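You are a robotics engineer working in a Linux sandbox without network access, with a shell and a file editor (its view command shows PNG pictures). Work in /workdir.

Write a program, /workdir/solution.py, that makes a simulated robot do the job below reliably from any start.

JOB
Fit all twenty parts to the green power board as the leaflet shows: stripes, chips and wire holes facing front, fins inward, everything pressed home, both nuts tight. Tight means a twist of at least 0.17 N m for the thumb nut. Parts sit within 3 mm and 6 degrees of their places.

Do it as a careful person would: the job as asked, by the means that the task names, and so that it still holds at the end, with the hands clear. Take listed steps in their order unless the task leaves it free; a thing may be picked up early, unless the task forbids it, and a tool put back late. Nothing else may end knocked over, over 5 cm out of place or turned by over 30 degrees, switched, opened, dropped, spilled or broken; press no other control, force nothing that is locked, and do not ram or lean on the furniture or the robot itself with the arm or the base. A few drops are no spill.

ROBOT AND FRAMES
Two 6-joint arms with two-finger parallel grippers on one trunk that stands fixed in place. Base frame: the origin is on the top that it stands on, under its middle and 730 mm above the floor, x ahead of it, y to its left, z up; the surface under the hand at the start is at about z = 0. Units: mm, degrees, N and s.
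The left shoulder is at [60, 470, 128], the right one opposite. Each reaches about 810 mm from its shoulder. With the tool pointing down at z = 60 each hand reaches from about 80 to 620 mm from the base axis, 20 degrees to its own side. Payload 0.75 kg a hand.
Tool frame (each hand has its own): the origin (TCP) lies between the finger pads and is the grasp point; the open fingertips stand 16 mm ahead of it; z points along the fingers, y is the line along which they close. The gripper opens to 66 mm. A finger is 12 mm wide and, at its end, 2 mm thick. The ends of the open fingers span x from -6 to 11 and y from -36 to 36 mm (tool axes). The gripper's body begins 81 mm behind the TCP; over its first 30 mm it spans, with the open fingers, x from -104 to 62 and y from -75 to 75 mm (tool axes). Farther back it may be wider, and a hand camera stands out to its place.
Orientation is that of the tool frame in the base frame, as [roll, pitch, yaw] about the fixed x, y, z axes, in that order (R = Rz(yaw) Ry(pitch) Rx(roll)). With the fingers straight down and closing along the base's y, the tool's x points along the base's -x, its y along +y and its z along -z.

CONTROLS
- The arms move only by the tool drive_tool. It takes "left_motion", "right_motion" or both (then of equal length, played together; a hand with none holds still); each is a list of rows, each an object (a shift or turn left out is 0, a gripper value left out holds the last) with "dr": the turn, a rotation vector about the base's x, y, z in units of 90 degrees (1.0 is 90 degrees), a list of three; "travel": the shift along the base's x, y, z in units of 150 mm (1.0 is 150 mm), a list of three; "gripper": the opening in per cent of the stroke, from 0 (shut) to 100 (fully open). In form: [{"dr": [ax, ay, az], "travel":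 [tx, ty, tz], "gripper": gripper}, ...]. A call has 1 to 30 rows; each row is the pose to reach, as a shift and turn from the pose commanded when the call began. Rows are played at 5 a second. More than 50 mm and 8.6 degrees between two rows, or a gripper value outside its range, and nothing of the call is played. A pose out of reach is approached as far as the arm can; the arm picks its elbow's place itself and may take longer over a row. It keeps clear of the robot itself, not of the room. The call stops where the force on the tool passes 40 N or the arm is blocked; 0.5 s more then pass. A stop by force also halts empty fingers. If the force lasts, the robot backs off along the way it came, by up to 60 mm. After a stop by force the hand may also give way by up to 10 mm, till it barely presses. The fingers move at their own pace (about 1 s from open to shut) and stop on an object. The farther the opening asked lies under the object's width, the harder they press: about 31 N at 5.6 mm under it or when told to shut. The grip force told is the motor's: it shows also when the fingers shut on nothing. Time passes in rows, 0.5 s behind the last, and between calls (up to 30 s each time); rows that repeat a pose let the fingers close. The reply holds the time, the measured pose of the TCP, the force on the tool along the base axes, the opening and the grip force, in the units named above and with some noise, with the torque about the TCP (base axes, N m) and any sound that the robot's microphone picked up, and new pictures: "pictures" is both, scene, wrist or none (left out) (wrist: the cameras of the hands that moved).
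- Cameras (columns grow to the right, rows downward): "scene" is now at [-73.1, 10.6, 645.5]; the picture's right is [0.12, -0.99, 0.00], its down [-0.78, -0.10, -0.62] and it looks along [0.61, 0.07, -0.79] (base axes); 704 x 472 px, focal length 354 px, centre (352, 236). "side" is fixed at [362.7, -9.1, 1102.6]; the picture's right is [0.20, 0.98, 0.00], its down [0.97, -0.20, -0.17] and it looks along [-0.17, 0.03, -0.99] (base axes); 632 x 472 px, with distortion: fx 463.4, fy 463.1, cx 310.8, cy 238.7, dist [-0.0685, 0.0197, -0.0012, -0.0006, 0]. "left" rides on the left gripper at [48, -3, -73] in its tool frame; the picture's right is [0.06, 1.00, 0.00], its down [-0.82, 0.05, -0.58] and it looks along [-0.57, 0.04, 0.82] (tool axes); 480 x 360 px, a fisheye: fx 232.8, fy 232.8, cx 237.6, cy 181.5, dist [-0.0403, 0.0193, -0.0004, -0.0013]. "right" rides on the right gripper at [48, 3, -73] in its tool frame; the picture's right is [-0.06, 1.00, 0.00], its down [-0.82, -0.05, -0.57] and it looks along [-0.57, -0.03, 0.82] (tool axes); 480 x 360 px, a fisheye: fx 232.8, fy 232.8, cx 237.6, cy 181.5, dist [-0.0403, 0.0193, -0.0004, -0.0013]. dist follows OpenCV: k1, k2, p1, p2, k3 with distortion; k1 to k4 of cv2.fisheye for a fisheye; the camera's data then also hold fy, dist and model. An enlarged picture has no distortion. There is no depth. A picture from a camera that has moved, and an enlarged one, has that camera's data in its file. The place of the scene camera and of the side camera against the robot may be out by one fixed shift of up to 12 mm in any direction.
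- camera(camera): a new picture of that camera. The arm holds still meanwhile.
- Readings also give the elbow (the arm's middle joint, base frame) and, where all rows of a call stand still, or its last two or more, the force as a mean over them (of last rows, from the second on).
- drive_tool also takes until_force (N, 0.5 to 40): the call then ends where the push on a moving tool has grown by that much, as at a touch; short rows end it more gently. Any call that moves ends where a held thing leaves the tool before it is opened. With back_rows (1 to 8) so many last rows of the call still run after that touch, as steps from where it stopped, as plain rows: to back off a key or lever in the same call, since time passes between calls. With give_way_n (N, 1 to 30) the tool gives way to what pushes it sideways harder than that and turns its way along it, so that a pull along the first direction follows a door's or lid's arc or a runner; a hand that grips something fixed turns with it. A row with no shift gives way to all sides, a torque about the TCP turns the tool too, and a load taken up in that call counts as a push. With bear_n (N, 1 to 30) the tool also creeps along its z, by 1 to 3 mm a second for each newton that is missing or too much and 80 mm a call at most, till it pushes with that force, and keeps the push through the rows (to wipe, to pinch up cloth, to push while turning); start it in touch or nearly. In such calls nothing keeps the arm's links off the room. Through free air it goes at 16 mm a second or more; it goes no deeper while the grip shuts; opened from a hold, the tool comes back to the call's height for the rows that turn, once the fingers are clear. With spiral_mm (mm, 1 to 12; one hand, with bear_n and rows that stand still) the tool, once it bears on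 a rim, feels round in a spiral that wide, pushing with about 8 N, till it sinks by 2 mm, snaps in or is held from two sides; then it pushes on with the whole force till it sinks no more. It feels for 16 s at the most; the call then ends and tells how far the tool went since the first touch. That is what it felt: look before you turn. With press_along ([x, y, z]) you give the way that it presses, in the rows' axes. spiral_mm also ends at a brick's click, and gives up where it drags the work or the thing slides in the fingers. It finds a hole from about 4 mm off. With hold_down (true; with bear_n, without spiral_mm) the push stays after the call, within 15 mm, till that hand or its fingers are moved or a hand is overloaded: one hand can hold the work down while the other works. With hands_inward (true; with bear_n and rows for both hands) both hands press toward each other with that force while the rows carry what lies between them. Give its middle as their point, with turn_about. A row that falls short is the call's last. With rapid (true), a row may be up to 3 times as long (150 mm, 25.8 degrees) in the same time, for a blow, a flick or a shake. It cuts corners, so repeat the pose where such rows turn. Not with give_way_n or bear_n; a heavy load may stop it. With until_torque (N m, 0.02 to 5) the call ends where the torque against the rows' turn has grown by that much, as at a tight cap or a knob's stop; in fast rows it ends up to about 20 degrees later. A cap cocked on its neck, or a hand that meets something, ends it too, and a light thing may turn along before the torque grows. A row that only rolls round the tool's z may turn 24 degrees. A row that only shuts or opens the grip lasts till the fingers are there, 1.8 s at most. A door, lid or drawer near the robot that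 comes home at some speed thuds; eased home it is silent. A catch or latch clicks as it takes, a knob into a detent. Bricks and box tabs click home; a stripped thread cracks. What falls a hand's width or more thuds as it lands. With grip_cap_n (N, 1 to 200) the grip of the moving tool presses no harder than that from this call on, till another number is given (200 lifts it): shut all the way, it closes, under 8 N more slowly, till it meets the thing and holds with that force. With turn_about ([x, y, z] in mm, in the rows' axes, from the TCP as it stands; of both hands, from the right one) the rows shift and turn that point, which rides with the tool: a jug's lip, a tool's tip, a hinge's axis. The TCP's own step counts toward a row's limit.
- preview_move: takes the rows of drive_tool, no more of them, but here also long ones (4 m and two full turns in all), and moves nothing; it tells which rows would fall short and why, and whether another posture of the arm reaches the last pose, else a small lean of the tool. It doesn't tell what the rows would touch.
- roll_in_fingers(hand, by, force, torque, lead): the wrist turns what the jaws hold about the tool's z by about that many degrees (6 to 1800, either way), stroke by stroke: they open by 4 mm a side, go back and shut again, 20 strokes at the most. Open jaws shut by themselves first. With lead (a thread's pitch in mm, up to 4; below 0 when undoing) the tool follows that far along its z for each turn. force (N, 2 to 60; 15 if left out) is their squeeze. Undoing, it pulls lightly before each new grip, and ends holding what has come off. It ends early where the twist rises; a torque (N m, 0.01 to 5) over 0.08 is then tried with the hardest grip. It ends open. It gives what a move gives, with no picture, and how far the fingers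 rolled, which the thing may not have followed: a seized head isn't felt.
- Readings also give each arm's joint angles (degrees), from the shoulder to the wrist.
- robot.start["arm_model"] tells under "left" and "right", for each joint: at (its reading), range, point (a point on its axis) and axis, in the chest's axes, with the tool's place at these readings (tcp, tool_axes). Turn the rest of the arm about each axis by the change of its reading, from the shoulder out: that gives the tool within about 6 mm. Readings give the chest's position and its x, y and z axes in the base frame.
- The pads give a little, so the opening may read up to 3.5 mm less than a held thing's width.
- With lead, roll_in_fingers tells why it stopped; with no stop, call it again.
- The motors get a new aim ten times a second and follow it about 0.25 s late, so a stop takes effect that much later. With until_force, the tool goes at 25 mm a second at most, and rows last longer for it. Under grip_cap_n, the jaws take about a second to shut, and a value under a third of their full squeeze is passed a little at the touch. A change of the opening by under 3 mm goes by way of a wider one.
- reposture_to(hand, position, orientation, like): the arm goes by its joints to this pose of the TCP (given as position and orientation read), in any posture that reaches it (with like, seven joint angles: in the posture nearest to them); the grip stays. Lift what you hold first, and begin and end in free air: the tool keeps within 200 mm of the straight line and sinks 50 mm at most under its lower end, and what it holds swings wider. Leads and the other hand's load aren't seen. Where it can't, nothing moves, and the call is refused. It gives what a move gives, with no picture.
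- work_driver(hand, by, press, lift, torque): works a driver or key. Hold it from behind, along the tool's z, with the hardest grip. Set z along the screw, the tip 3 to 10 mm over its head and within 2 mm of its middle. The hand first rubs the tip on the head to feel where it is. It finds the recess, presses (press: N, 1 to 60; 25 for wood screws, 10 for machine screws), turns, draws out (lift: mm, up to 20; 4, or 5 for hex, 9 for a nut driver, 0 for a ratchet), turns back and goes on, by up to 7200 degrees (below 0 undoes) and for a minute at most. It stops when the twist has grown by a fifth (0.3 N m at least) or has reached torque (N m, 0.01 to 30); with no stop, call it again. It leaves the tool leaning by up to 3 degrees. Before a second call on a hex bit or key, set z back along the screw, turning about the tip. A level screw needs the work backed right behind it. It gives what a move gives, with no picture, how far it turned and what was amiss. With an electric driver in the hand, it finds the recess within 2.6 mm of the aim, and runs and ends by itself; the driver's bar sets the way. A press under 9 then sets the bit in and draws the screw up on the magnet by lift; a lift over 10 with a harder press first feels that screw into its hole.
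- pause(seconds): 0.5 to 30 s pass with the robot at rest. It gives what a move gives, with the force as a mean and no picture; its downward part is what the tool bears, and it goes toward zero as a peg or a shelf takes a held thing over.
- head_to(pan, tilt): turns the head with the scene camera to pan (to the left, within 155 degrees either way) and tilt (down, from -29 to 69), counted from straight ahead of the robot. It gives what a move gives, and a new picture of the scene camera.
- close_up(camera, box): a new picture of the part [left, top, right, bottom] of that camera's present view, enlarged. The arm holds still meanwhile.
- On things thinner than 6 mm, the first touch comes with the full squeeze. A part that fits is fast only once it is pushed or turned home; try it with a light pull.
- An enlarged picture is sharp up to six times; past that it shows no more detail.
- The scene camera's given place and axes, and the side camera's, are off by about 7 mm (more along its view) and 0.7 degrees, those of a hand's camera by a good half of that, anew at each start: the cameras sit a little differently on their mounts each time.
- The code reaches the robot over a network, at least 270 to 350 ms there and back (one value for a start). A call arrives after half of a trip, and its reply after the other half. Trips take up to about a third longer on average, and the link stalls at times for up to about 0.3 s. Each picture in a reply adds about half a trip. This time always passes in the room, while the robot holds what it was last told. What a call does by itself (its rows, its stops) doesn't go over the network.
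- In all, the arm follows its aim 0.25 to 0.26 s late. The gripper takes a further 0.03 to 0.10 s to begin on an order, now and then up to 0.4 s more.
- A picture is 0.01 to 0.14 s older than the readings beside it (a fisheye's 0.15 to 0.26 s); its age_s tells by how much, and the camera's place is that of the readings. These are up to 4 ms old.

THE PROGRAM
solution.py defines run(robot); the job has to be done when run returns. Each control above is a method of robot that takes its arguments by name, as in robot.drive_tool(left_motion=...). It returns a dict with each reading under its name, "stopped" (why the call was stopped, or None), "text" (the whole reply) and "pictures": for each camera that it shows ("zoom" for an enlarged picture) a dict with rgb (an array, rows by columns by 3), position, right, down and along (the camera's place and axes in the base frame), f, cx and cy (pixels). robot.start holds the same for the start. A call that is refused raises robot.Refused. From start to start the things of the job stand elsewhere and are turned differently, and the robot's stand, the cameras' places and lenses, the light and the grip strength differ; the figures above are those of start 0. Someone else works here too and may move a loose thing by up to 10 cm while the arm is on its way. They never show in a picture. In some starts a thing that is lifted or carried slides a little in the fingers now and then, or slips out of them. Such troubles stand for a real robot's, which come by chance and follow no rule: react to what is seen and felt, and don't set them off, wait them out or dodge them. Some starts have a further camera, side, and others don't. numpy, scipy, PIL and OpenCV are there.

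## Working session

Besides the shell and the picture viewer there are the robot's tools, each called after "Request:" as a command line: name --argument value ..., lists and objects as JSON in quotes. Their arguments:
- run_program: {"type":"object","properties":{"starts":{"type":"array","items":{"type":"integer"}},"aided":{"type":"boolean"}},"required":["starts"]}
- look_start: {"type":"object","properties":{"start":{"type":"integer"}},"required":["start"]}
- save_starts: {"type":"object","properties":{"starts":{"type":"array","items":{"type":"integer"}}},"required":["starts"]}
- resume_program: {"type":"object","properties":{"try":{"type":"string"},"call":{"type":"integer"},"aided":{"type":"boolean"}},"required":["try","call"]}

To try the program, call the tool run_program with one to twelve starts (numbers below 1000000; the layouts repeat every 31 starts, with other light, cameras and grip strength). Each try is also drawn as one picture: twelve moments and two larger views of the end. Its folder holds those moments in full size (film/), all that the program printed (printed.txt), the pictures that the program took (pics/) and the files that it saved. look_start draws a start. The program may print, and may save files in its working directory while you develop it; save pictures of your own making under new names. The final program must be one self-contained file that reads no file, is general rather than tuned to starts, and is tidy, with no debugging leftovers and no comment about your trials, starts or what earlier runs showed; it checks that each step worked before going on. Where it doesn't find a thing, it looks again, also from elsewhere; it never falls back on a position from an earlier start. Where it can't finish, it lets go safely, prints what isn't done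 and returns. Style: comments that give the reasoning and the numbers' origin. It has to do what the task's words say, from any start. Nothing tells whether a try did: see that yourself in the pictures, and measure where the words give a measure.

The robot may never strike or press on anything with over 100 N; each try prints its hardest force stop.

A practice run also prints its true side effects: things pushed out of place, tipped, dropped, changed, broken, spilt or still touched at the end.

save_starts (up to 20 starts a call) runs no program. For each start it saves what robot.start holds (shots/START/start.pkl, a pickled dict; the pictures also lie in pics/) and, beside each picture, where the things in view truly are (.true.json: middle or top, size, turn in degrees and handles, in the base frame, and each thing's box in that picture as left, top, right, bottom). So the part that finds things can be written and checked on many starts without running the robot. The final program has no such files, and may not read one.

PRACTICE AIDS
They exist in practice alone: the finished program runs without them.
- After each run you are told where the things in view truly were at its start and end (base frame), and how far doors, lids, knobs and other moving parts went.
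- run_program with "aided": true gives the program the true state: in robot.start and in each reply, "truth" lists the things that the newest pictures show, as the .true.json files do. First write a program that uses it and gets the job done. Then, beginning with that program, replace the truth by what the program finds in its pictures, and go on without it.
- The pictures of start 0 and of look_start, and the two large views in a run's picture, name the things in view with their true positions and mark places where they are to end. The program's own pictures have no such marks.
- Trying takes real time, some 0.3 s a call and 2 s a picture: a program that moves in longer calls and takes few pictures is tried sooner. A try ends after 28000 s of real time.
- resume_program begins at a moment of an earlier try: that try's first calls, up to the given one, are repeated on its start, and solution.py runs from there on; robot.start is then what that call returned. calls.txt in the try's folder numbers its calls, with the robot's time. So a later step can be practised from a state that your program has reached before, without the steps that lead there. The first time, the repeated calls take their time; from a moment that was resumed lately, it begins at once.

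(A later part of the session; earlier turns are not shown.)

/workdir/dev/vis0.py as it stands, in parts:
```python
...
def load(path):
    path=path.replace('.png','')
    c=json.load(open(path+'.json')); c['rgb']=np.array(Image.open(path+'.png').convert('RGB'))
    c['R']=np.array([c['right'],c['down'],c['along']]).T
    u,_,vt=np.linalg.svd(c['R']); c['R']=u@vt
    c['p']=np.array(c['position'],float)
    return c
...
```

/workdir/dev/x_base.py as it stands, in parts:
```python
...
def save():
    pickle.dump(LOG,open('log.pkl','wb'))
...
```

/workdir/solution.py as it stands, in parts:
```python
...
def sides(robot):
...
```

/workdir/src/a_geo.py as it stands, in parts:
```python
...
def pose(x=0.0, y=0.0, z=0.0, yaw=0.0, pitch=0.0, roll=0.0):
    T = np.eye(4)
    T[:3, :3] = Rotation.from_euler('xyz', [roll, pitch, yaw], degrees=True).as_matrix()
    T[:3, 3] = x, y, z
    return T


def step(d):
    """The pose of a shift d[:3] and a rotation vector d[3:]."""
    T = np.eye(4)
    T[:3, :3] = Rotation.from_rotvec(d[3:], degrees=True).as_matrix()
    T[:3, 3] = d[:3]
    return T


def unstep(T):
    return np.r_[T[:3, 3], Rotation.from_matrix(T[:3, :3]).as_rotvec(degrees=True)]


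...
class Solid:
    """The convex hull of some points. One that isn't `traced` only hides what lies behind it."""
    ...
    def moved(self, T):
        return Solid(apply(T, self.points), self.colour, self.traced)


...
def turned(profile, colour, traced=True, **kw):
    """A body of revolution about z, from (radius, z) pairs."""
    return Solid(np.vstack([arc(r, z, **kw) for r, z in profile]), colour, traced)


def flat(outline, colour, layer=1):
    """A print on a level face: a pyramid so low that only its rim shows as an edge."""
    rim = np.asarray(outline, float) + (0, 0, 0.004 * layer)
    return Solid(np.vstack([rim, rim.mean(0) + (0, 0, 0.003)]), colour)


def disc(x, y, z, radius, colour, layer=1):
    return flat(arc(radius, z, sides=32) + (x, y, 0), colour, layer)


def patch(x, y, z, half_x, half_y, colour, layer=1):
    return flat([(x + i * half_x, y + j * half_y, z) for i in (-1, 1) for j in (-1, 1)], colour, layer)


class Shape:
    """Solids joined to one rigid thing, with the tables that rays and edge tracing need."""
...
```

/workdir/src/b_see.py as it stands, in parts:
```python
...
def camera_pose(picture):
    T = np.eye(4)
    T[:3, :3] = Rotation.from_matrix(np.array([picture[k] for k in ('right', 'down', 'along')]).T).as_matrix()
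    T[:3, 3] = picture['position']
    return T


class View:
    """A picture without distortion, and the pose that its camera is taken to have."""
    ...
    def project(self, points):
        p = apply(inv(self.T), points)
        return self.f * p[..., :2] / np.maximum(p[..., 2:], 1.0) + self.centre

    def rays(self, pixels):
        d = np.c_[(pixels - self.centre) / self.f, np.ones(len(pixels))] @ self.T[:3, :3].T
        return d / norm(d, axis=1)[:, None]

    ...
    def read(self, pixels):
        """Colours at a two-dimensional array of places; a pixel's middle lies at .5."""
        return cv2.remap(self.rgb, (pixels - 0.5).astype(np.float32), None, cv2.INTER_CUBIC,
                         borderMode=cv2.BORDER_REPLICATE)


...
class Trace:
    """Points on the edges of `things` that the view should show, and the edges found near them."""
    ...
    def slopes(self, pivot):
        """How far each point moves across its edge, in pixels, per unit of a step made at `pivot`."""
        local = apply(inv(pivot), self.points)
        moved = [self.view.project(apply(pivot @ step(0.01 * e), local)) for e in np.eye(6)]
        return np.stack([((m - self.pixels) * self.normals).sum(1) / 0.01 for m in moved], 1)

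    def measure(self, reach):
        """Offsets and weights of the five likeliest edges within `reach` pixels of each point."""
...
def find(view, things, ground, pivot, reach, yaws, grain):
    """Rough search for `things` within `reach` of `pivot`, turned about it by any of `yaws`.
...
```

View /workdir/tmp/m.png

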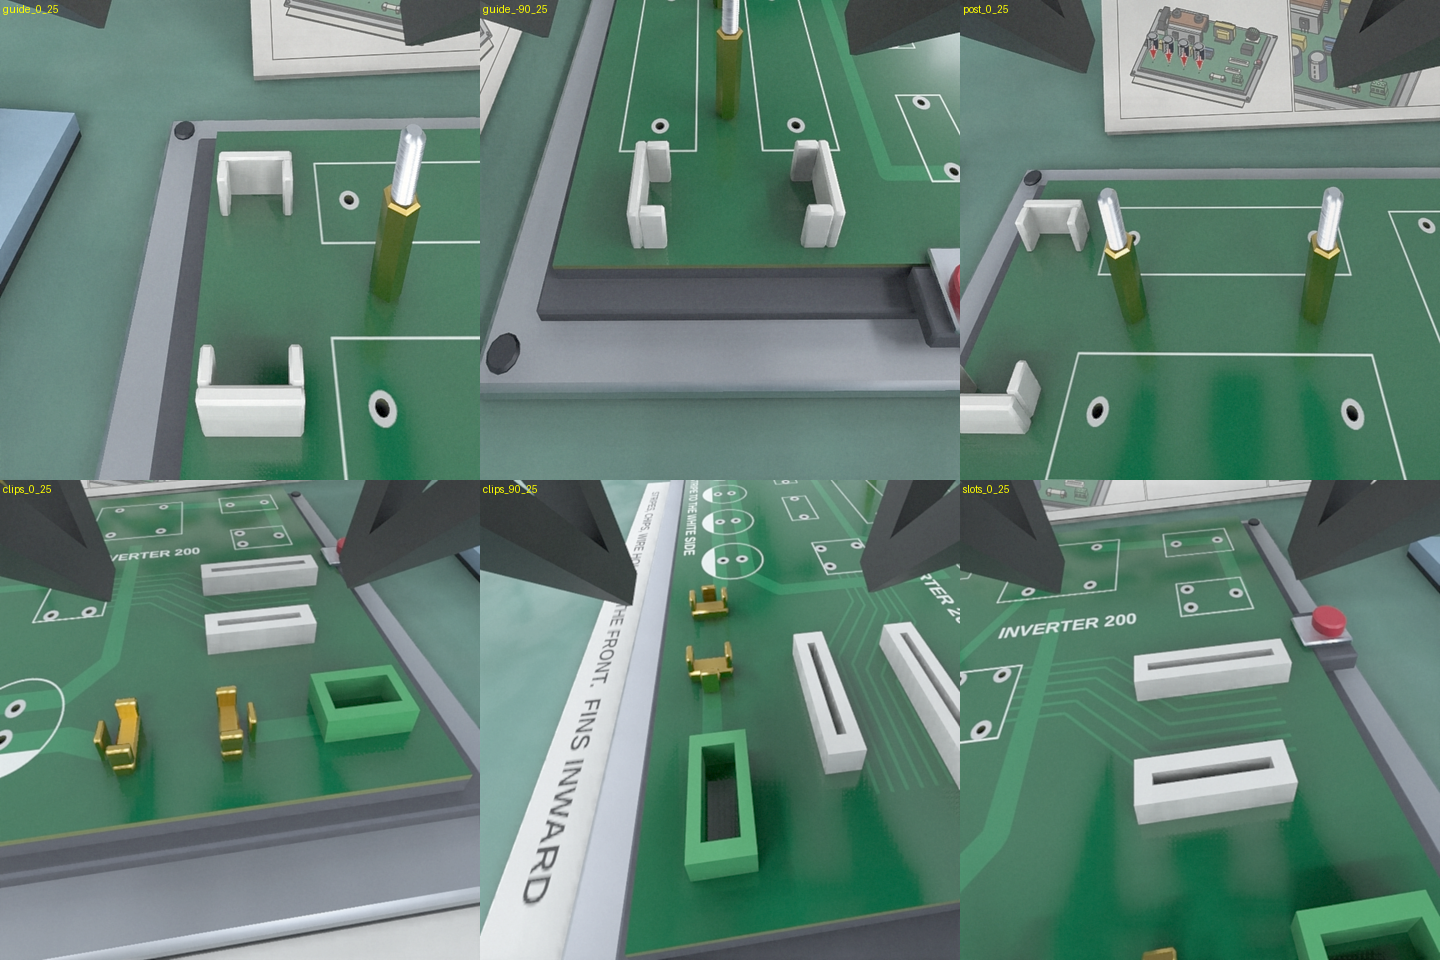

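View /workdir/tmp/m2.png

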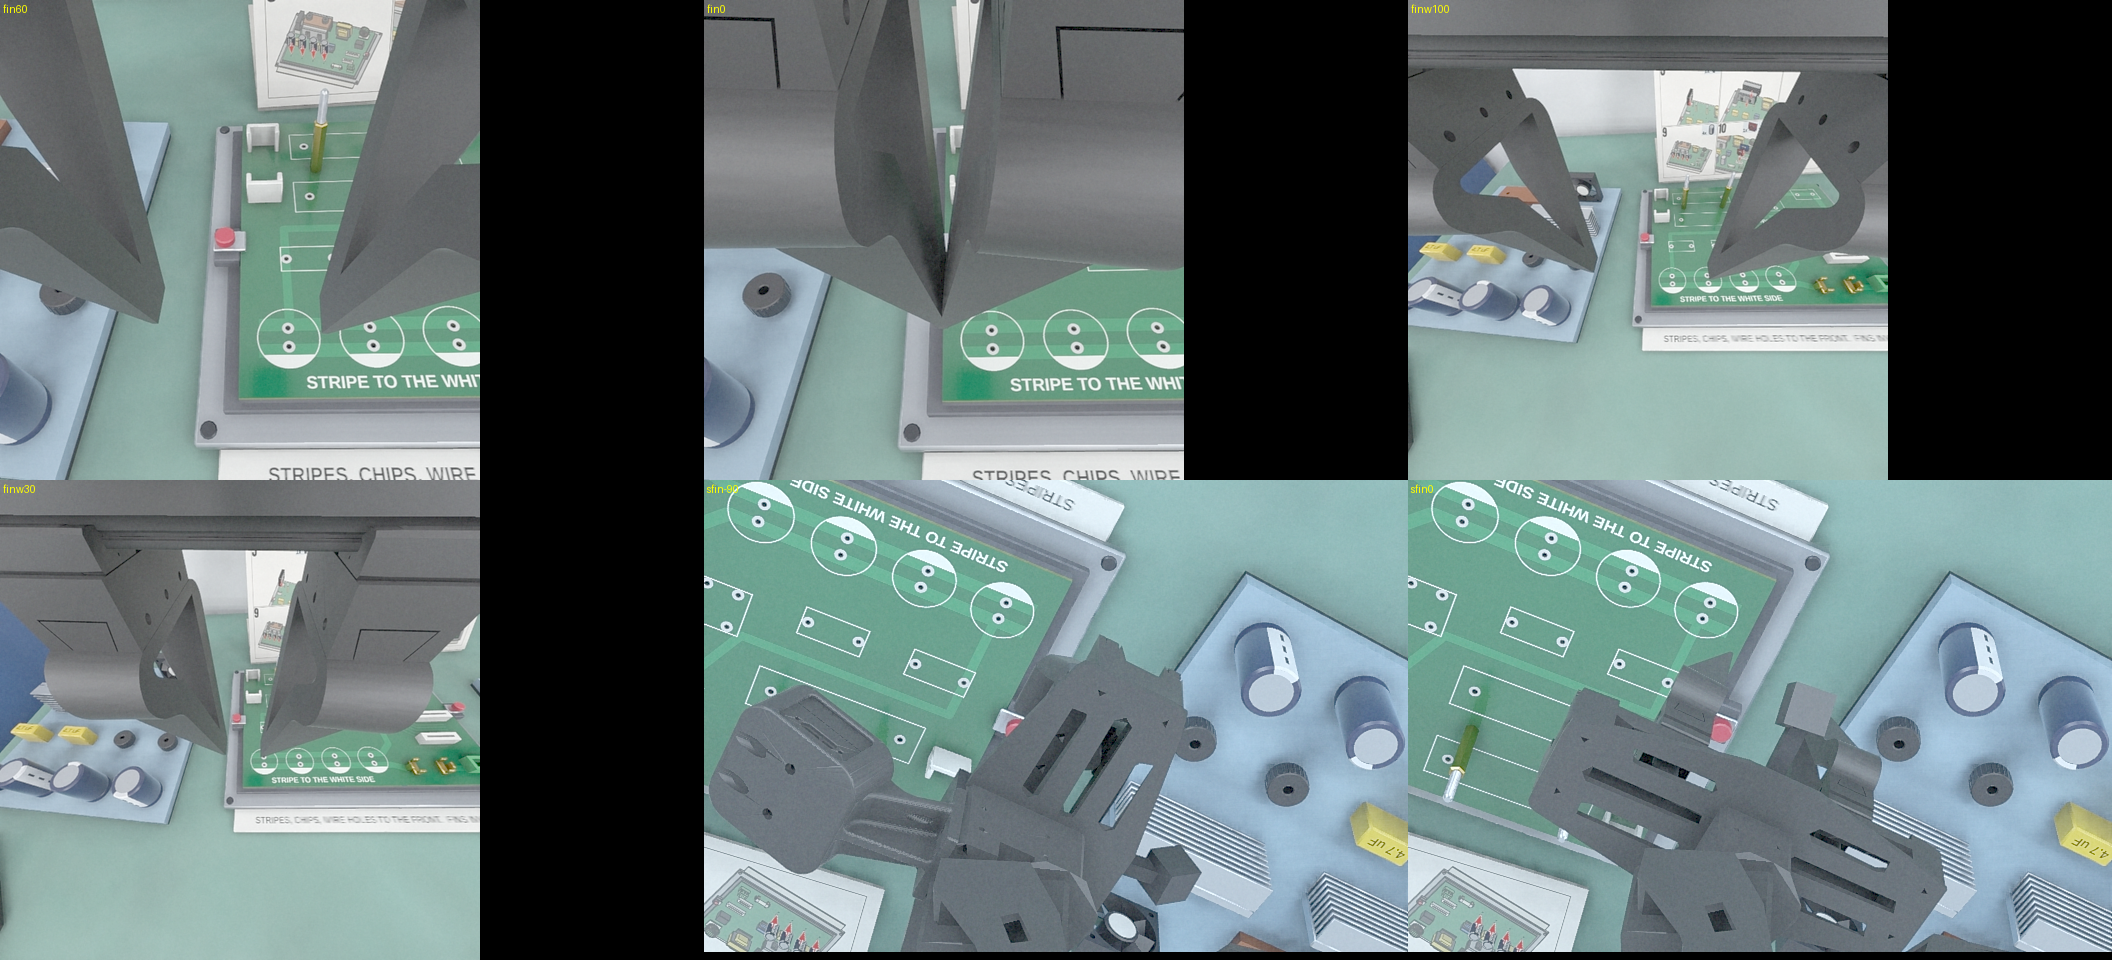

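```bash
cd /workdir; cat > src/c_models.py <<'EOF'
# ------------------------------------------------------------------------------------------------
# The kit. Sizes were measured from enlarged pictures taken from several sides. The board's frame
# lies in the middle of its top face, x to the back and y to the left. A part's frame lies in the
# middle of the face that it stands on, and is parallel to the board's once the part is fitted.
# ------------------------------------------------------------------------------------------------

GREEN, FOAM, TABLE = (40, 92, 58), (105, 140, 168), (68, 108, 94)
WHITE, BLACK, HOLE, STEEL = (200, 205, 205), (36, 36, 40), (12, 12, 14), (145, 152, 165)
YELLOW, BLUE, NAVY, RED = (185, 165, 35), (35, 75, 160), (38, 46, 85), (150, 42, 48)
LIME, BROWN, BRASS, COPPER = (48, 140, 70), (128, 64, 40), (120, 100, 25), (105, 80, 45)


def relay():
    return [box(P('relay.x', 10), P('relay.y', 15), (0, P('relay.h', 22)), BLACK, P('relay.b', 1))]


def film_capacitor():
    return [box(P('film.x', 7.5), P('film.y', 16), (0, P('film.h', 25)), YELLOW, P('film.b', 1))]


def large_transformer():
    top = P('lT.h', 44)
    return [box(P('lT.bx', 20), P('lT.by', 20), (0, P('lT.bh', 4)), BLACK, P('lT.bb', 0.6)),
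            box(P('lT.x', 9), P('lT.y', 26.7), (P('lT.z', 4), top - 0.2), BLACK, P('lT.b', 1)),
            box(P('lT.tx', 6), P('lT.ty', 27), (4, top), YELLOW, 0.2),
            box(P('lT.cx', 22), P('lT.cy', 18), (P('lT.c0', 11), P('lT.c1', 36)), YELLOW, P('lT.cb', 4))]


def small_transformer():
    top = P('sT.h', 25)
    return [box(P('sT.bx', 12.5), P('sT.by', 11), (0, P('sT.bh', 3)), BLACK, P('sT.bb', 0.6)),
            box(P('sT.x', 5.5), P('sT.y', 13.2), (P('sT.z', 3), top - 0.2), BLACK, P('sT.b', 1)),
            box(P('sT.tx', 3.5), P('sT.ty', 13.5), (3, top), BLUE, 0.2),
            box(P('sT.cx', 12), P('sT.cy', 9), (P('sT.c0', 7), P('sT.c1', 20)), BLUE, P('sT.cb', 2.5))]


def choke():
    r, w, b = P('chk.r', 17.5), P('chk.w', 8), P('chk.b', 1.5)
    ring = turned([(r - b, -w), (r, b - w), (r, w - b), (r - b, w)], COPPER)
    return [box(P('chk.bx', 10), P('chk.by', 16), (0, P('chk.bh', 3)), WHITE, P('chk.bb', 0.6)),
            ring.moved(pose(0, 0, P('chk.z', 21), pitch=90))]


def striped_capacitor():
    r, h, b, s = P('cap.r', 15), P('cap.h', 45), P('cap.b', 1.2), P('cap.s', 26)
    stripe = [(r + 0.1, P('cap.s0', 3)), (r + 0.1, h - b), (r - b + 0.1, h + 0.05)]
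    return [turned([(r, 0), (r, h - b), (r - b, h)], NAVY),
            turned(stripe, WHITE, start=180 - s, end=180 + s, sides=8),
            disc(0, 0, h + 0.06, P('cap.d', 11.5), STEEL)]


def heat_sink():
    """Fins towards -x; the two transistors sit on the back."""
    y, h, back = P('hs.y', 45), P('hs.h', 42), P('hs.back', 12)
    return [box((P('hs.front', -12), back), y, (h - 1.2, h), STEEL, 0.3),
            box((-12, back), y, (0, h - 1.3), STEEL, traced=False),
            *[box((back, P('hs.tx', 16.5)), (k * P('hs.t0', 14), k * P('hs.t1', 30)), (P('hs.tz0', 10), P('hs.tz1', 31)),
                  BLACK, 0.6) for k in (-1, 1)]]


def fan():
    side = P('fan.w', 7.5)
    hubs = [disc(0, 0, side, P('fan.hub', 8), WHITE).moved(pose(0, 0, 25, roll=r)) for r in (-90, 90)]
    return [box(P('fan.x', 25), side, (0, P('fan.h', 50)), BLACK), *hubs]


def clamp_bar():
    h = P('bar.h', 9)
    return [box(P('bar.x', 20), P('bar.y', 46), (0, h), BROWN),
            *[disc(0, k * P('bar.hy', 30), h, P('bar.hr', 3), HOLE) for k in (-1, 1)]]


def thumb_nut():
    r, h, b = P('nut.r', 11.2), P('nut.h', 16), P('nut.b', 0.6)
    return [turned([(r, P('nut.z', 6)), (r, h - b), (r - b, h)], BLACK),
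            turned([(P('nut.n', 6), 0), (P('nut.n', 6), 6)], BLACK, traced=False),
            disc(0, 0, h, P('nut.hole', 3), HOLE)]


def fuse():
    """Its frame lies in the middle of its axis."""
    r, end, cap = P('fuse.r', 5.1), P('fuse.l', 19), P('fuse.c', 10.5)
    caps = [turned([(r, k * cap), (r, k * (end - 0.6)), (r - 0.6, k * end)], STEEL) for k in (-1, 1)]
    tube = turned([(P('fuse.t', 4.9), -cap), (P('fuse.t', 4.9), cap)], (200, 195, 175))
    return [s.moved(pose(roll=90)) for s in (tube, *caps)]


def terminal_block():
    x, h = P('term.x', 7), P('term.h', 16)
    wires = [patch(0, k * P('term.p', 7.6), x, P('term.wh', 3), P('term.ww', 2.5), HOLE).moved(pose(0, 0, P('term.wz', 6), pitch=-90))
             for k in (-1, 0, 1)]
    screws = [disc(P('term.sx', 0), k * P('term.p', 7.6), h + P('term.sz', 0.3), P('term.sr', 2.3), STEEL) for k in (-1, 0, 1)]
    return [box(x, P('term.y', 12.5), (0, h), LIME, P('term.b', 0.8)), *wires, *screws]


def blue_card():
    t = P('card.t', 0.8)
    return [box(t, P('blue.y', 25), (0, P('blue.h', 30)), BLUE, 0.2),
            box((P('card.cx', -3.3), -t), (P('blue.c0', -6), P('blue.c1', 14)), (P('blue.cz0', 12), P('blue.cz1', 20)), BLACK, 0.5)]


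def red_card():
    t = P('card.t', 0.8)
    return [box(t, P('red.y', 19), (0, P('red.h', 30)), RED, 0.2),
            box((P('card.cx', -3.3), -t), (P('red.c0', -5), P('red.c1', 11)), (P('red.cz0', 12), P('red.cz1', 20)), BLACK, 0.5)]


def board():
    solids = [box(P('pcb.x', 100), P('pcb.y', 140), (-1.6, 0), GREEN),
              box(106, 146, (-10, -2), (60, 62, 68), traced=False),
              box(118, 158, (-20, -10), (105, 112, 125), traced=False)]
    line = P('pcb.line', 0.3)

    def pads(x, y, places):
        for dx, dy in places:
            solids.extend([disc(x + dx, y + dy, 0, P('pcb.ring', 3), (165, 170, 170), 3), disc(x + dx, y + dy, 0, P('pcb.hole', 1.55), HOLE, 4)])

    def printed(x, y, half_x, half_y, places):
        solids.extend([patch(x, y, 0, half_x + line, half_y + line, WHITE), patch(x, y, 0, half_x - line, half_y - line, GREEN, 2)])
        pads(x, y, places)

    for y in (115, 73, 31, -11):
        r = P('pcb.capr', 16)
        solids += [disc(-70, y, 0, r + line, WHITE),
                   flat(arc(r - line, 0, -P('pcb.capa', 125), P('pcb.capa', 125), 32) + (-70, y, 0), GREEN, 2)]
        pads(-70, y, [(-5, 0), (5, 0)])
    for y in (100, 42):
        printed(-22, y, P('pcb.fx', 8.5), P('pcb.fy', 17), [(0, -13.5), (0, 13.5)])
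    for x in (26, 74):
        printed(x, 60, P('pcb.hx', 13), P('pcb.hy', 46), [(0, -36), (0, 36)])
    printed(-12, -16, P('pcb.sx', 13.5), P('pcb.sy', 14.5), itertools.product((-10, 10), (-8, 8)))
    printed(62, -36, P('pcb.lx', 23), P('pcb.ly', 28), itertools.product((-17, 17), (-15, 15)))
    printed(74, -109, P('pcb.cx', 12), P('pcb.cy', 19), [(0, -12), (0, 12)])
    printed(28, -109, P('pcb.rx', 11), P('pcb.ry', 16), [(6, 11), (-6, 11), (0, -11)])
    for y in (P('post.y0', 30), P('post.y1', 90)):
        r, h, s, top = P('post.r', 4), P('post.h', 40), P('post.s', 2.5), P('post.top', 62)
        solids += [s.moved(pose(P('post.x', 50), y)) for s in (
            turned([(r, 0), (r, h)], BRASS, sides=6), turned([(s, h), (s, top - s), (0.7 * s, top - 0.3 * s), (0.1, top)], WHITE, sides=16))]
    for k in (-1, 1):
        x0, x1, x2, y0, y1, h = P('g.x0', 18), P('g.x1', 25.5), P('g.x2', 28.5), P('g.y0', 8), P('g.y1', 11), P('g.h', 14)
        walls = [box((k * x1, k * x2), y1, (0, h), WHITE, P('g.b', 0.7))]
        walls += [box((k * x0, k * x1), (j * y0, j * y1), (0, h), WHITE, P('g.b', 0.7)) for j in (-1, 1)]
        solids += [s.moved(pose(P('g.x', 50), P('g.y', 124))) for s in walls]

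    def socket(x, y, half_x, half_y, height, wall_x, wall_y, colour):
        solids.extend([box((x - half_x, x + half_x), (y - half_y, y + half_y), (0, height), colour),
                       patch(x, y, height, half_x - wall_x, half_y - wall_y, np.array(colour) * 0.4)])

    socket(P('sb.x', -14), P('sb.y', -100), P('s.hx', 5), P('sb.hy', 26), P('s.h', 8), P('s.wx', 3.5), P('s.wy', 4), WHITE)
    socket(P('sr.x', -47), P('sr.y', -94), P('s.hx', 5), P('sr.hy', 20), P('s.h', 8), P('s.wx', 3.5), P('s.wy', 4), WHITE)
    socket(P('st.x', -79), P('st.y', -118), P('st.hx', 8), P('st.hy', 13), P('st.h', 9), P('st.wx', 3), P('st.wy', 3), LIME)
    for k in (-1, 1):
        y0, y1, h = P('cl.y0', 11.5), P('cl.y1', 17.5), P('cl.h', 13)
        clip = [box((j * P('cl.x0', 5.3), j * P('cl.x1', 7.3)), (k * y0, k * y1), (0, h), BRASS, 0.4) for j in (-1, 1)]
        clip += [box(6, (k * y0, k * y1), (0, P('cl.z', 3)), BRASS),
                 box(P('cl.sx', 3), (k * P('cl.s0', 19.6), k * P('cl.s1', 21.6)), (0, P('cl.sh', 10)), BRASS, 0.4)]
        solids += [s.moved(pose(P('cl.x', -79), P('cl.y', -65))) for s in clip]
    for k in (-1, 1):
        solids.append(box(11, (k * 136, k * 158), (-10, P('knob.h', 12)), RED, traced=False))
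    return solids
EOF
cat > dev/lib.py <<'EOF'
import json, os, sys, pickle, glob
import numpy as np
from PIL import Image, ImageDraw
PF='/workdir/dev/params.json'
PV=json.load(open(PF)) if os.path.exists(PF) else {}
USED={}
def P(n,d):
    USED[n]=d
    return PV.get(n,d)
for _f in ('a_geo','b_see','c_models'):
    exec(compile(open(f'/workdir/src/{_f}.py').read(),f'/workdir/src/{_f}.py','exec'))
np.set_printoptions(precision=2,suppress=True,linewidth=160)
def saveP(): json.dump({k:round(float(v),3) for k,v in PV.items()},open(PF,'w'),indent=0,sort_keys=True)
def pic(path):
    path=path.replace('.png','')
    c=json.load(open(path+'.json')); c['rgb']=np.array(Image.open(path+'.png').convert('RGB'))
    return c
def view(path,T=None):
    c=pic(path); v=View(c,camera_pose(c) if T is None else T); v.name=os.path.basename(path); v.pic=c; return v
def overlay(v,things,others=[],scale=2,gamma=0.7,crop=False,rot=False):
    t=Trace(v,things,others,spacing=3,most=5000)
    im=Image.fromarray((255*(v.pic['rgb']/255)**gamma).astype(np.uint8)).resize(tuple(int(x) for x in v.size*scale),Image.BICUBIC)
    d=ImageDraw.Draw(im)
    if len(t.points):
        o,w=t.measure(5); ok=(w*(np.abs(o)<1.2)).max(1)>0.25
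        for p,k in zip(t.pixels*scale,ok): d.rectangle([p[0]-.9,p[1]-.9,p[0]+.4,p[1]+.4],fill=(0,255,255) if k else (255,0,0))
        if crop:
            a=t.pixels.min(0)*scale-25;b=t.pixels.max(0)*scale+25; im=im.crop((*a.astype(int),*b.astype(int)))
    if rot: im=im.rotate(180)
    ImageDraw.Draw(im).text((2,2),v.name,fill=(255,255,0))
    return im
def sheet(ims,out='/workdir/tmp/m.png',width=1500):
    x=y=h=0;pos=[]
    for i in ims:
        if x+i.width>width and x: x=0;y+=h;h=0
        pos.append((x,y));x+=i.width;h=max(h,i.height)
    W=Image.new('RGB',(max(p[0]+i.width for p,i in zip(pos,ims)),y+h))
    for p,i in zip(pos,ims): W.paste(i,p)
    W.save(out)
def bundle(obs,free,iters=(6,4,3,2,1.5,1,1,.8,.8),psig=1.5,verbose=True):
    """obs: dicts(view, make (-> solids, world frame), others, group (shared camera step), sigma, pivot)."""
    groups=[]
    for o in obs:
        if o['group'] not in groups: groups.append(o['group'])
    G=len(groups); n=len(free); acc={g:np.zeros(6) for g in groups}
    p0=np.array([PV.get(k,USED[k]) for k in free],float)
    for k,v in zip(free,p0): PV[k]=v
    for blur in iters:
        cache={}
        for o in obs:
            m=o['make']
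            if m not in cache:
                sh=Shape(m()); D=[]
                for k in free:
                    PV[k]+=.01; D.append((np.vstack([s.points for s in m()])-sh.points)/.01); PV[k]-=.01
                cache[m]=(sh,np.array(D).reshape(n,-1,3))
        rows=[];offs=[];wts=[]
        for o in obs:
            sh,D=cache[o['make']]; v=o['view']; T=o.get('T',np.eye(4))
            t=Trace(v,[(sh,T)],o.get('others',[]),most=o.get('most',1500))
            if len(t.points)<10: continue
            J=np.zeros((len(t.points),6*G+n)); g=groups.index(o['group'])
            J[:,6*g:6*g+6]=t.slopes(o['pivot'])
            e=t.source[0][t.edge]
            for j in range(n):
                d=(D[j][e[:,0]]*(1-t.share[:,None])+D[j][e[:,1]]*t.share[:,None])@T[:3,:3].T
                J[:,6*G+j]=((v.project(t.points+.01*d)-t.pixels)*t.normals).sum(1)/.01
            sc=o.get('scale',1)
            a,b=t.measure(int(max(5,3*max(iters))));rows.append(J/sc);offs.append(a/sc);wts.append(b)
        J=np.vstack(rows);a=np.vstack(offs);b=np.vstack(wts)
        sig=np.r_[np.concatenate([next(o['sigma'] for o in obs if o['group']==g) for g in groups]),np.full(n,psig)]
        cen=-np.r_[np.concatenate([acc[g] for g in groups]),np.array([PV[k] for k in free])-p0]
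        x=np.zeros(len(sig))
        for _ in range(8):
            gap=a-(J@x)[:,None]; pull=b*np.exp(-.5*(gap/blur)**2); tot=pull.sum(1)+.15
            H=(J*(.3*pull.sum(1)/tot/blur**2)[:,None]).T@J+np.diag(sig**-2.)
            x=x+np.linalg.solve(H,J.T@(.3*(pull*gap).sum(1)/tot/blur**2)-(x-cen)/sig**2)
        for o in obs:
            g=groups.index(o['group']); M=o['pivot']@step(x[6*g:6*g+6])@inv(o['pivot']); o['view'].T=inv(M)@o['view'].T
        for i,g in enumerate(groups): acc[g]+=x[6*i:6*i+6]
        for j,k in enumerate(free): PV[k]+=x[6*G+j]
    sd=np.sqrt(np.diag(inv(H)))[6*G:]
    if verbose: print('  '.join(f'{k}={PV[k]:.2f}({s:.2f})' for k,s in zip(free,sd)))
EOF
cat > dev/f_board.py <<'EOF'
from lib import *
import time
B=Shape(board())
v=view('/workdir/runs/004_start1/pics/007_zoom')
t=time.time()
r=find(v,[(B,pose(340,40,22))],[],pose(340,40,22),80,[-6,-3,0,3,6],2.5)
print([(round(a,4),unstep(m@pose(340,40,22))) for a,m in r],time.time()-t)
TB=r[0][1]@pose(340,40,22)
t=time.time()
f=Fit([v],[(B,TB)],[],TB,[3,3,8,1,1,2]); print(f.step,f.error,f.quality,f.count,time.time()-t)
TB=f.move@TB
vs=[view(f'/workdir/runs/004_start1/pics/{n}_zoom') for n in ('008','009','011','012')]
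f=Fit(vs,[(B,TB)],[],TB,[1,1,2,.3,.3,.3]); print(f.step,f.error,f.quality,f.count)
TB=f.move@TB;print(unstep(TB))
sheet([overlay(v,[(B,TB)],scale=1) for v in vs])
pickle.dump(TB,open('/workdir/tmp/TB1.pkl','wb'))
EOF
cd dev; python3 f_board.py
```

```text
[(np.float32(0.0654), array([357.5,  67.5,  22. ,   0. ,   0. ,   0. ])), (np.float32(0.0976), array([357.5,  67.5,  22. ,   0. ,   0. ,   3. ])), (np.float32(0.0995), array([357.5,  67.5,  22. ,   0. ,   0. ,  -3. ])), (np.float32(0.1188), array([367.5,  62.5,  22. ,   0. ,   0. ,  -6. ])), (np.float32(0.1207), array([350. ,  72.5,  22. ,   0. ,   0. ,   6. ]))] 0.2557394504547119
[ 1.15  0.57 -1.03  0.35  0.09  0.01] [0.15 0.04 0.23 0.06 0.05 0.03] 0.7971887550200804 498 0.12485837936401367
[ 0.07 -0.09 -0.17 -0.   -0.   -0.  ] [0.04 0.01 0.07 0.02 0.02 0.01] 0.887189292543021 3138
[358.72  67.98  20.8    0.34   0.09   0.01]
```

View /workdir/tmp/m.png

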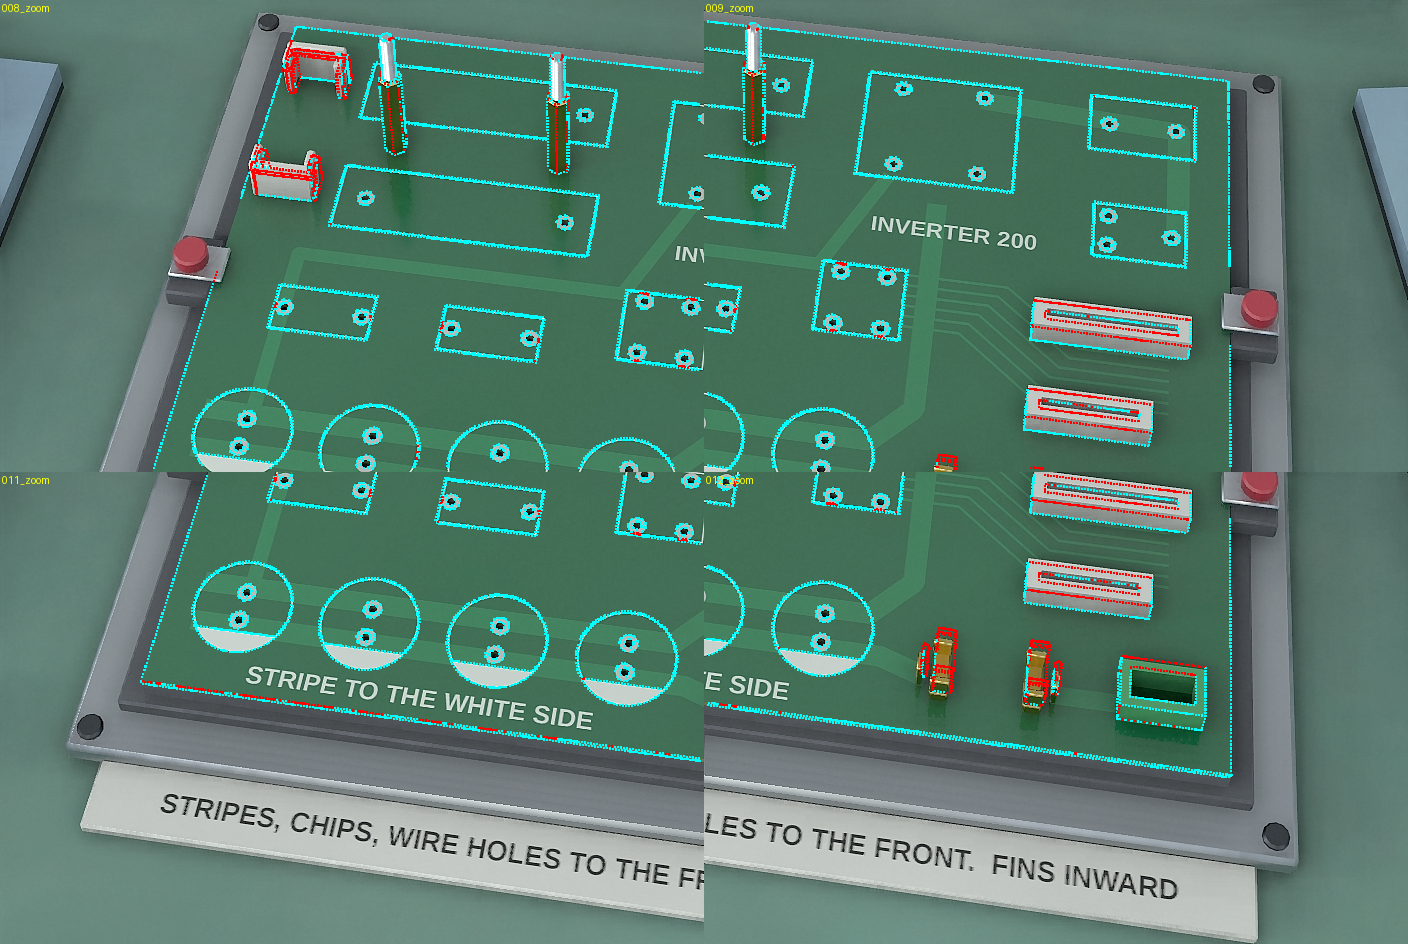

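```bash
cd /workdir/dev; cat >> lib.py <<'EOF'
def readpose(c):
    h=c['hand'];r=c['read']
    T=np.eye(4);T[:3,:3]=Rotation.from_euler('xyz',r[h+'_orientation'],degrees=True).as_matrix();T[:3,3]=r[h+'_position'];return T
def toolview(path):
    v=view(path); v.T=inv(readpose(v.pic))@v.T; v.open=v.pic['read'][v.pic['hand']+'_opening']; return v
def tri(items):
    A=np.zeros((3,3));b=np.zeros(3)
    for o,d in items:
        M=np.eye(3)-np.outer(d,d);A+=M;b+=M@o
    X=np.linalg.solve(A,b); return X,max(norm(np.cross(X-o,d)) for o,d in items)
EOF
python3 - <<'EOF'
from lib import *
R='/workdir/runs/008_start2/'
V={n:toolview(R+n) for n in ('fin100','fin60','fin30','fin0','finw100','finw60','finw30','finw0')}
print(unstep(V['fin60'].T),V['fin60'].f,V['finw60'].f,[v.open for v in V.values()])
ims=[]
for n in ('finw100','finw30'):
    im=Image.fromarray((255*(V[n].pic['rgb']/255)**.45).astype(np.uint8)).crop((120,160,480,440)).resize((360*3,280*3),Image.BICUBIC)
    d=ImageDraw.Draw(im)
    for u in range(120,480,20):
        d.text(((u-120)*3,0),str(u),fill=(255,255,0))
        for w in range(160,440,20): d.point([((u-120)*3,(w-160)*3),((u-120)*3+1,(w-160)*3)],fill=(255,0,0)); d.text((0,(w-160)*3),str(w),fill=(255,255,0))
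    ims.append(im)
sheet(ims,width=1100)
EOF
```

```text
[ 47.49  -3.85 -73.23 -28.06 -26.43  83.69] 419.3 179.0 [66.0, 40.0, 20.0, 0.0, 66.0, 40.0, 20.0, 0.0]
```

View /workdir/tmp/m.png

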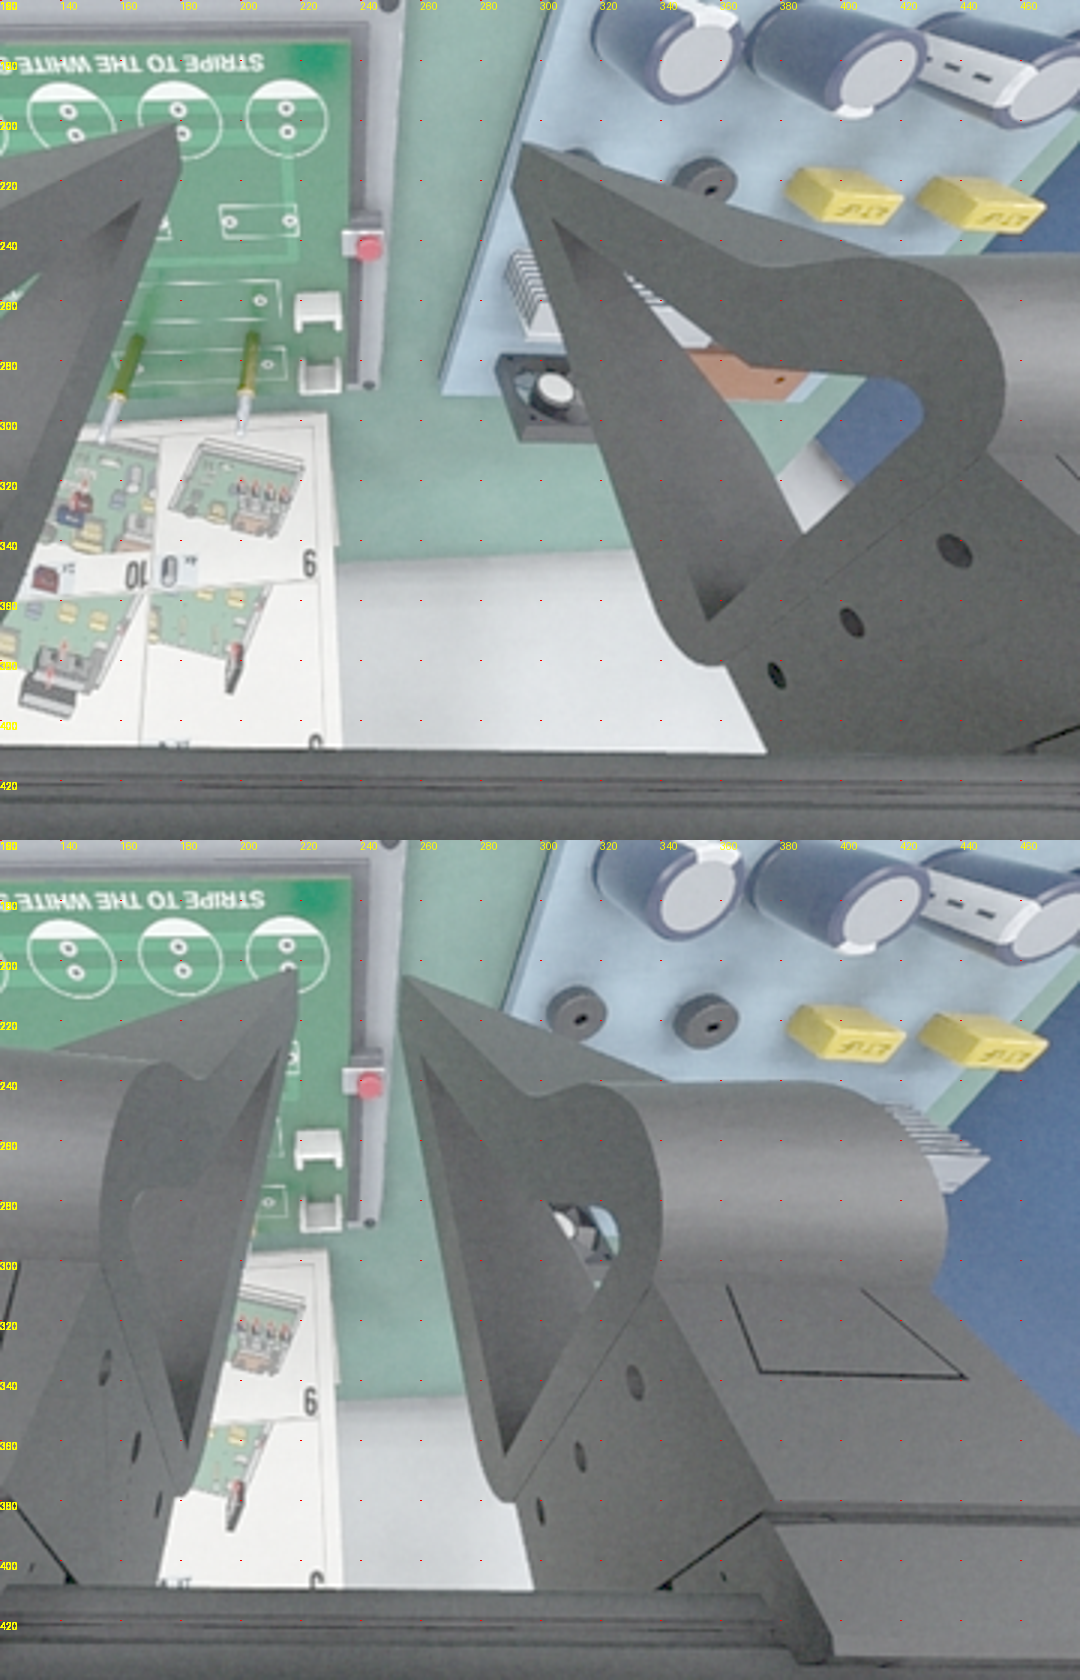

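```bash
cd /workdir/dev; python3 - <<'EOF'
from lib import *
R='/workdir/runs/008_start2/'
V={n:toolview(R+n) for n in ('finw100','finw30')}
pts={'near':((294.3,207.7),(255,205)),'far':((290.7,221.7),(252.7,219.3)),'concave':((374,248.7),(297.7,245.7)),'kbase':((449.3,311.7),(337.3,308.3)),'farbase':((361.3,381.7),(291.7,380.7)),'farround':((340,363.3),(280.7,362.7)),'ktop':((410,246),(319,241)),'kout':((455,288.3),(340.7,286)),'carr':((375.3,410.7),(298,410))}
for k,(a,b) in pts.items():
    it=[(v.T[:3,3]-[0,v.open/2,0],v.rays(np.array([p]))[0]) for v,p in zip(V.values(),(a,b))]
    X,e=tri(it);print(k,X,round(e,2))
    if k=='kbase':
        v=V['finw30'];d=v.rays(np.array([[431.3,309]]))[0];o=v.T[:3,3]-[0,10,0];print('  outer',o+d*(X[2]-o[2])/d[2])
EOF
```

```text
near [ 6.38  1.05 24.82] 0.0
far [-2.18  0.6  23.36] 0.03
concave [ 17.75   6.91 -30.37] 0.27
kbase [ 18.09   8.34 -51.75] 0.23
  outer [ 18.59  27.24 -51.75]
farbase [-20.7    8.96 -51.44] 0.19
farround [-27.51   8.52 -43.57] 0.27
ktop [ 23.88   8.61 -36.99] 0.11
kout [ 22.43   8.27 -49.67] 0.4
carr [-20.48   8.84 -58.56] 0.17
```

```bash
cd /workdir/dev; cat >> ../src/c_models.py <<'EOF'


def finger():
    """The finger on the tool's +y side with the grip shut: a wedge that meets the other at its tip."""
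    near, far, end = P('f.near', 6.8), P('f.far', -2.3), 16
    tip = [(x, y, end) for x in (near, far) for y in (0, P('f.t', 1.0))]
    root = [(P('f.nx', 15), P('f.ny', 5.2), -25), (P('f.ox', 15), P('f.oy', 19), -25), (P('f.fx', -17.8), P('f.fy', 5.2), -25), (-17.8, 19, -25)]
    knuckle = turned([(12, 6.5), (12, 28)], BLACK, traced=False, sides=16).moved(pose(13.5, 0, -49, roll=-90))
    shank = Solid([(x, y, z) for x, y0, z in ((15.3, 4.8, -24.9), (-18, 4.8, -24.9), (21, 8, -60), (-31, 8, -55), (21, 8, -80), (-21, 8, -80))
                   for y in (y0, 20 if z > -30 else 36)], BLACK, traced=False)
    return [Solid(tip + root, BLACK), knuckle, shank]


def finger_pair(opening):
    right = finger()
    left = [s.moved(np.diag([1, -1, 1, 1.0])) for s in right]
    return [s.moved(pose(y=opening / 2)) for s in right] + [s.moved(pose(y=-opening / 2)) for s in left]
EOF
cat > f_fing.py <<'EOF'
from lib import *
R='/workdir/runs/008_start2/'
V=[toolview(R+n) for n in ('fin100','fin60','fin30','finw100','finw60','finw30')]
for v in V: v.T=pose(z=-7.5)@v.T
finger()
mk={o:(lambda o=o:finger_pair(o)) for o in (66,40,20)}
obs=[dict(view=v,make=mk[v.open],group=0,sigma=[.01,2,.01,.3,.3,.3],pivot=np.eye(4)) for v in V]
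bundle(obs,['f.near','f.far','f.t','f.nx','f.ny','f.ox','f.oy','f.fx','f.fy'],iters=(10,8,6,4,3,2,1.5,1,1))
print(unstep(V[0].T)); saveP()
sheet([overlay(v,[(Shape(finger_pair(v.open)),np.eye(4))],scale=1,gamma=.5) for v in V[:3]])
EOF
python3 f_fing.py
```

```text
f.near=7.76(0.09)  f.far=-2.53(0.23)  f.t=-0.07(0.06)  f.nx=20.97(0.18)  f.ny=1.32(0.12)  f.ox=16.32(0.20)  f.oy=17.30(0.29)  f.fx=-16.05(0.24)  f.fy=3.54(0.08)
[ 47.54  -5.53 -80.71 -28.45 -25.89  83.32]
```

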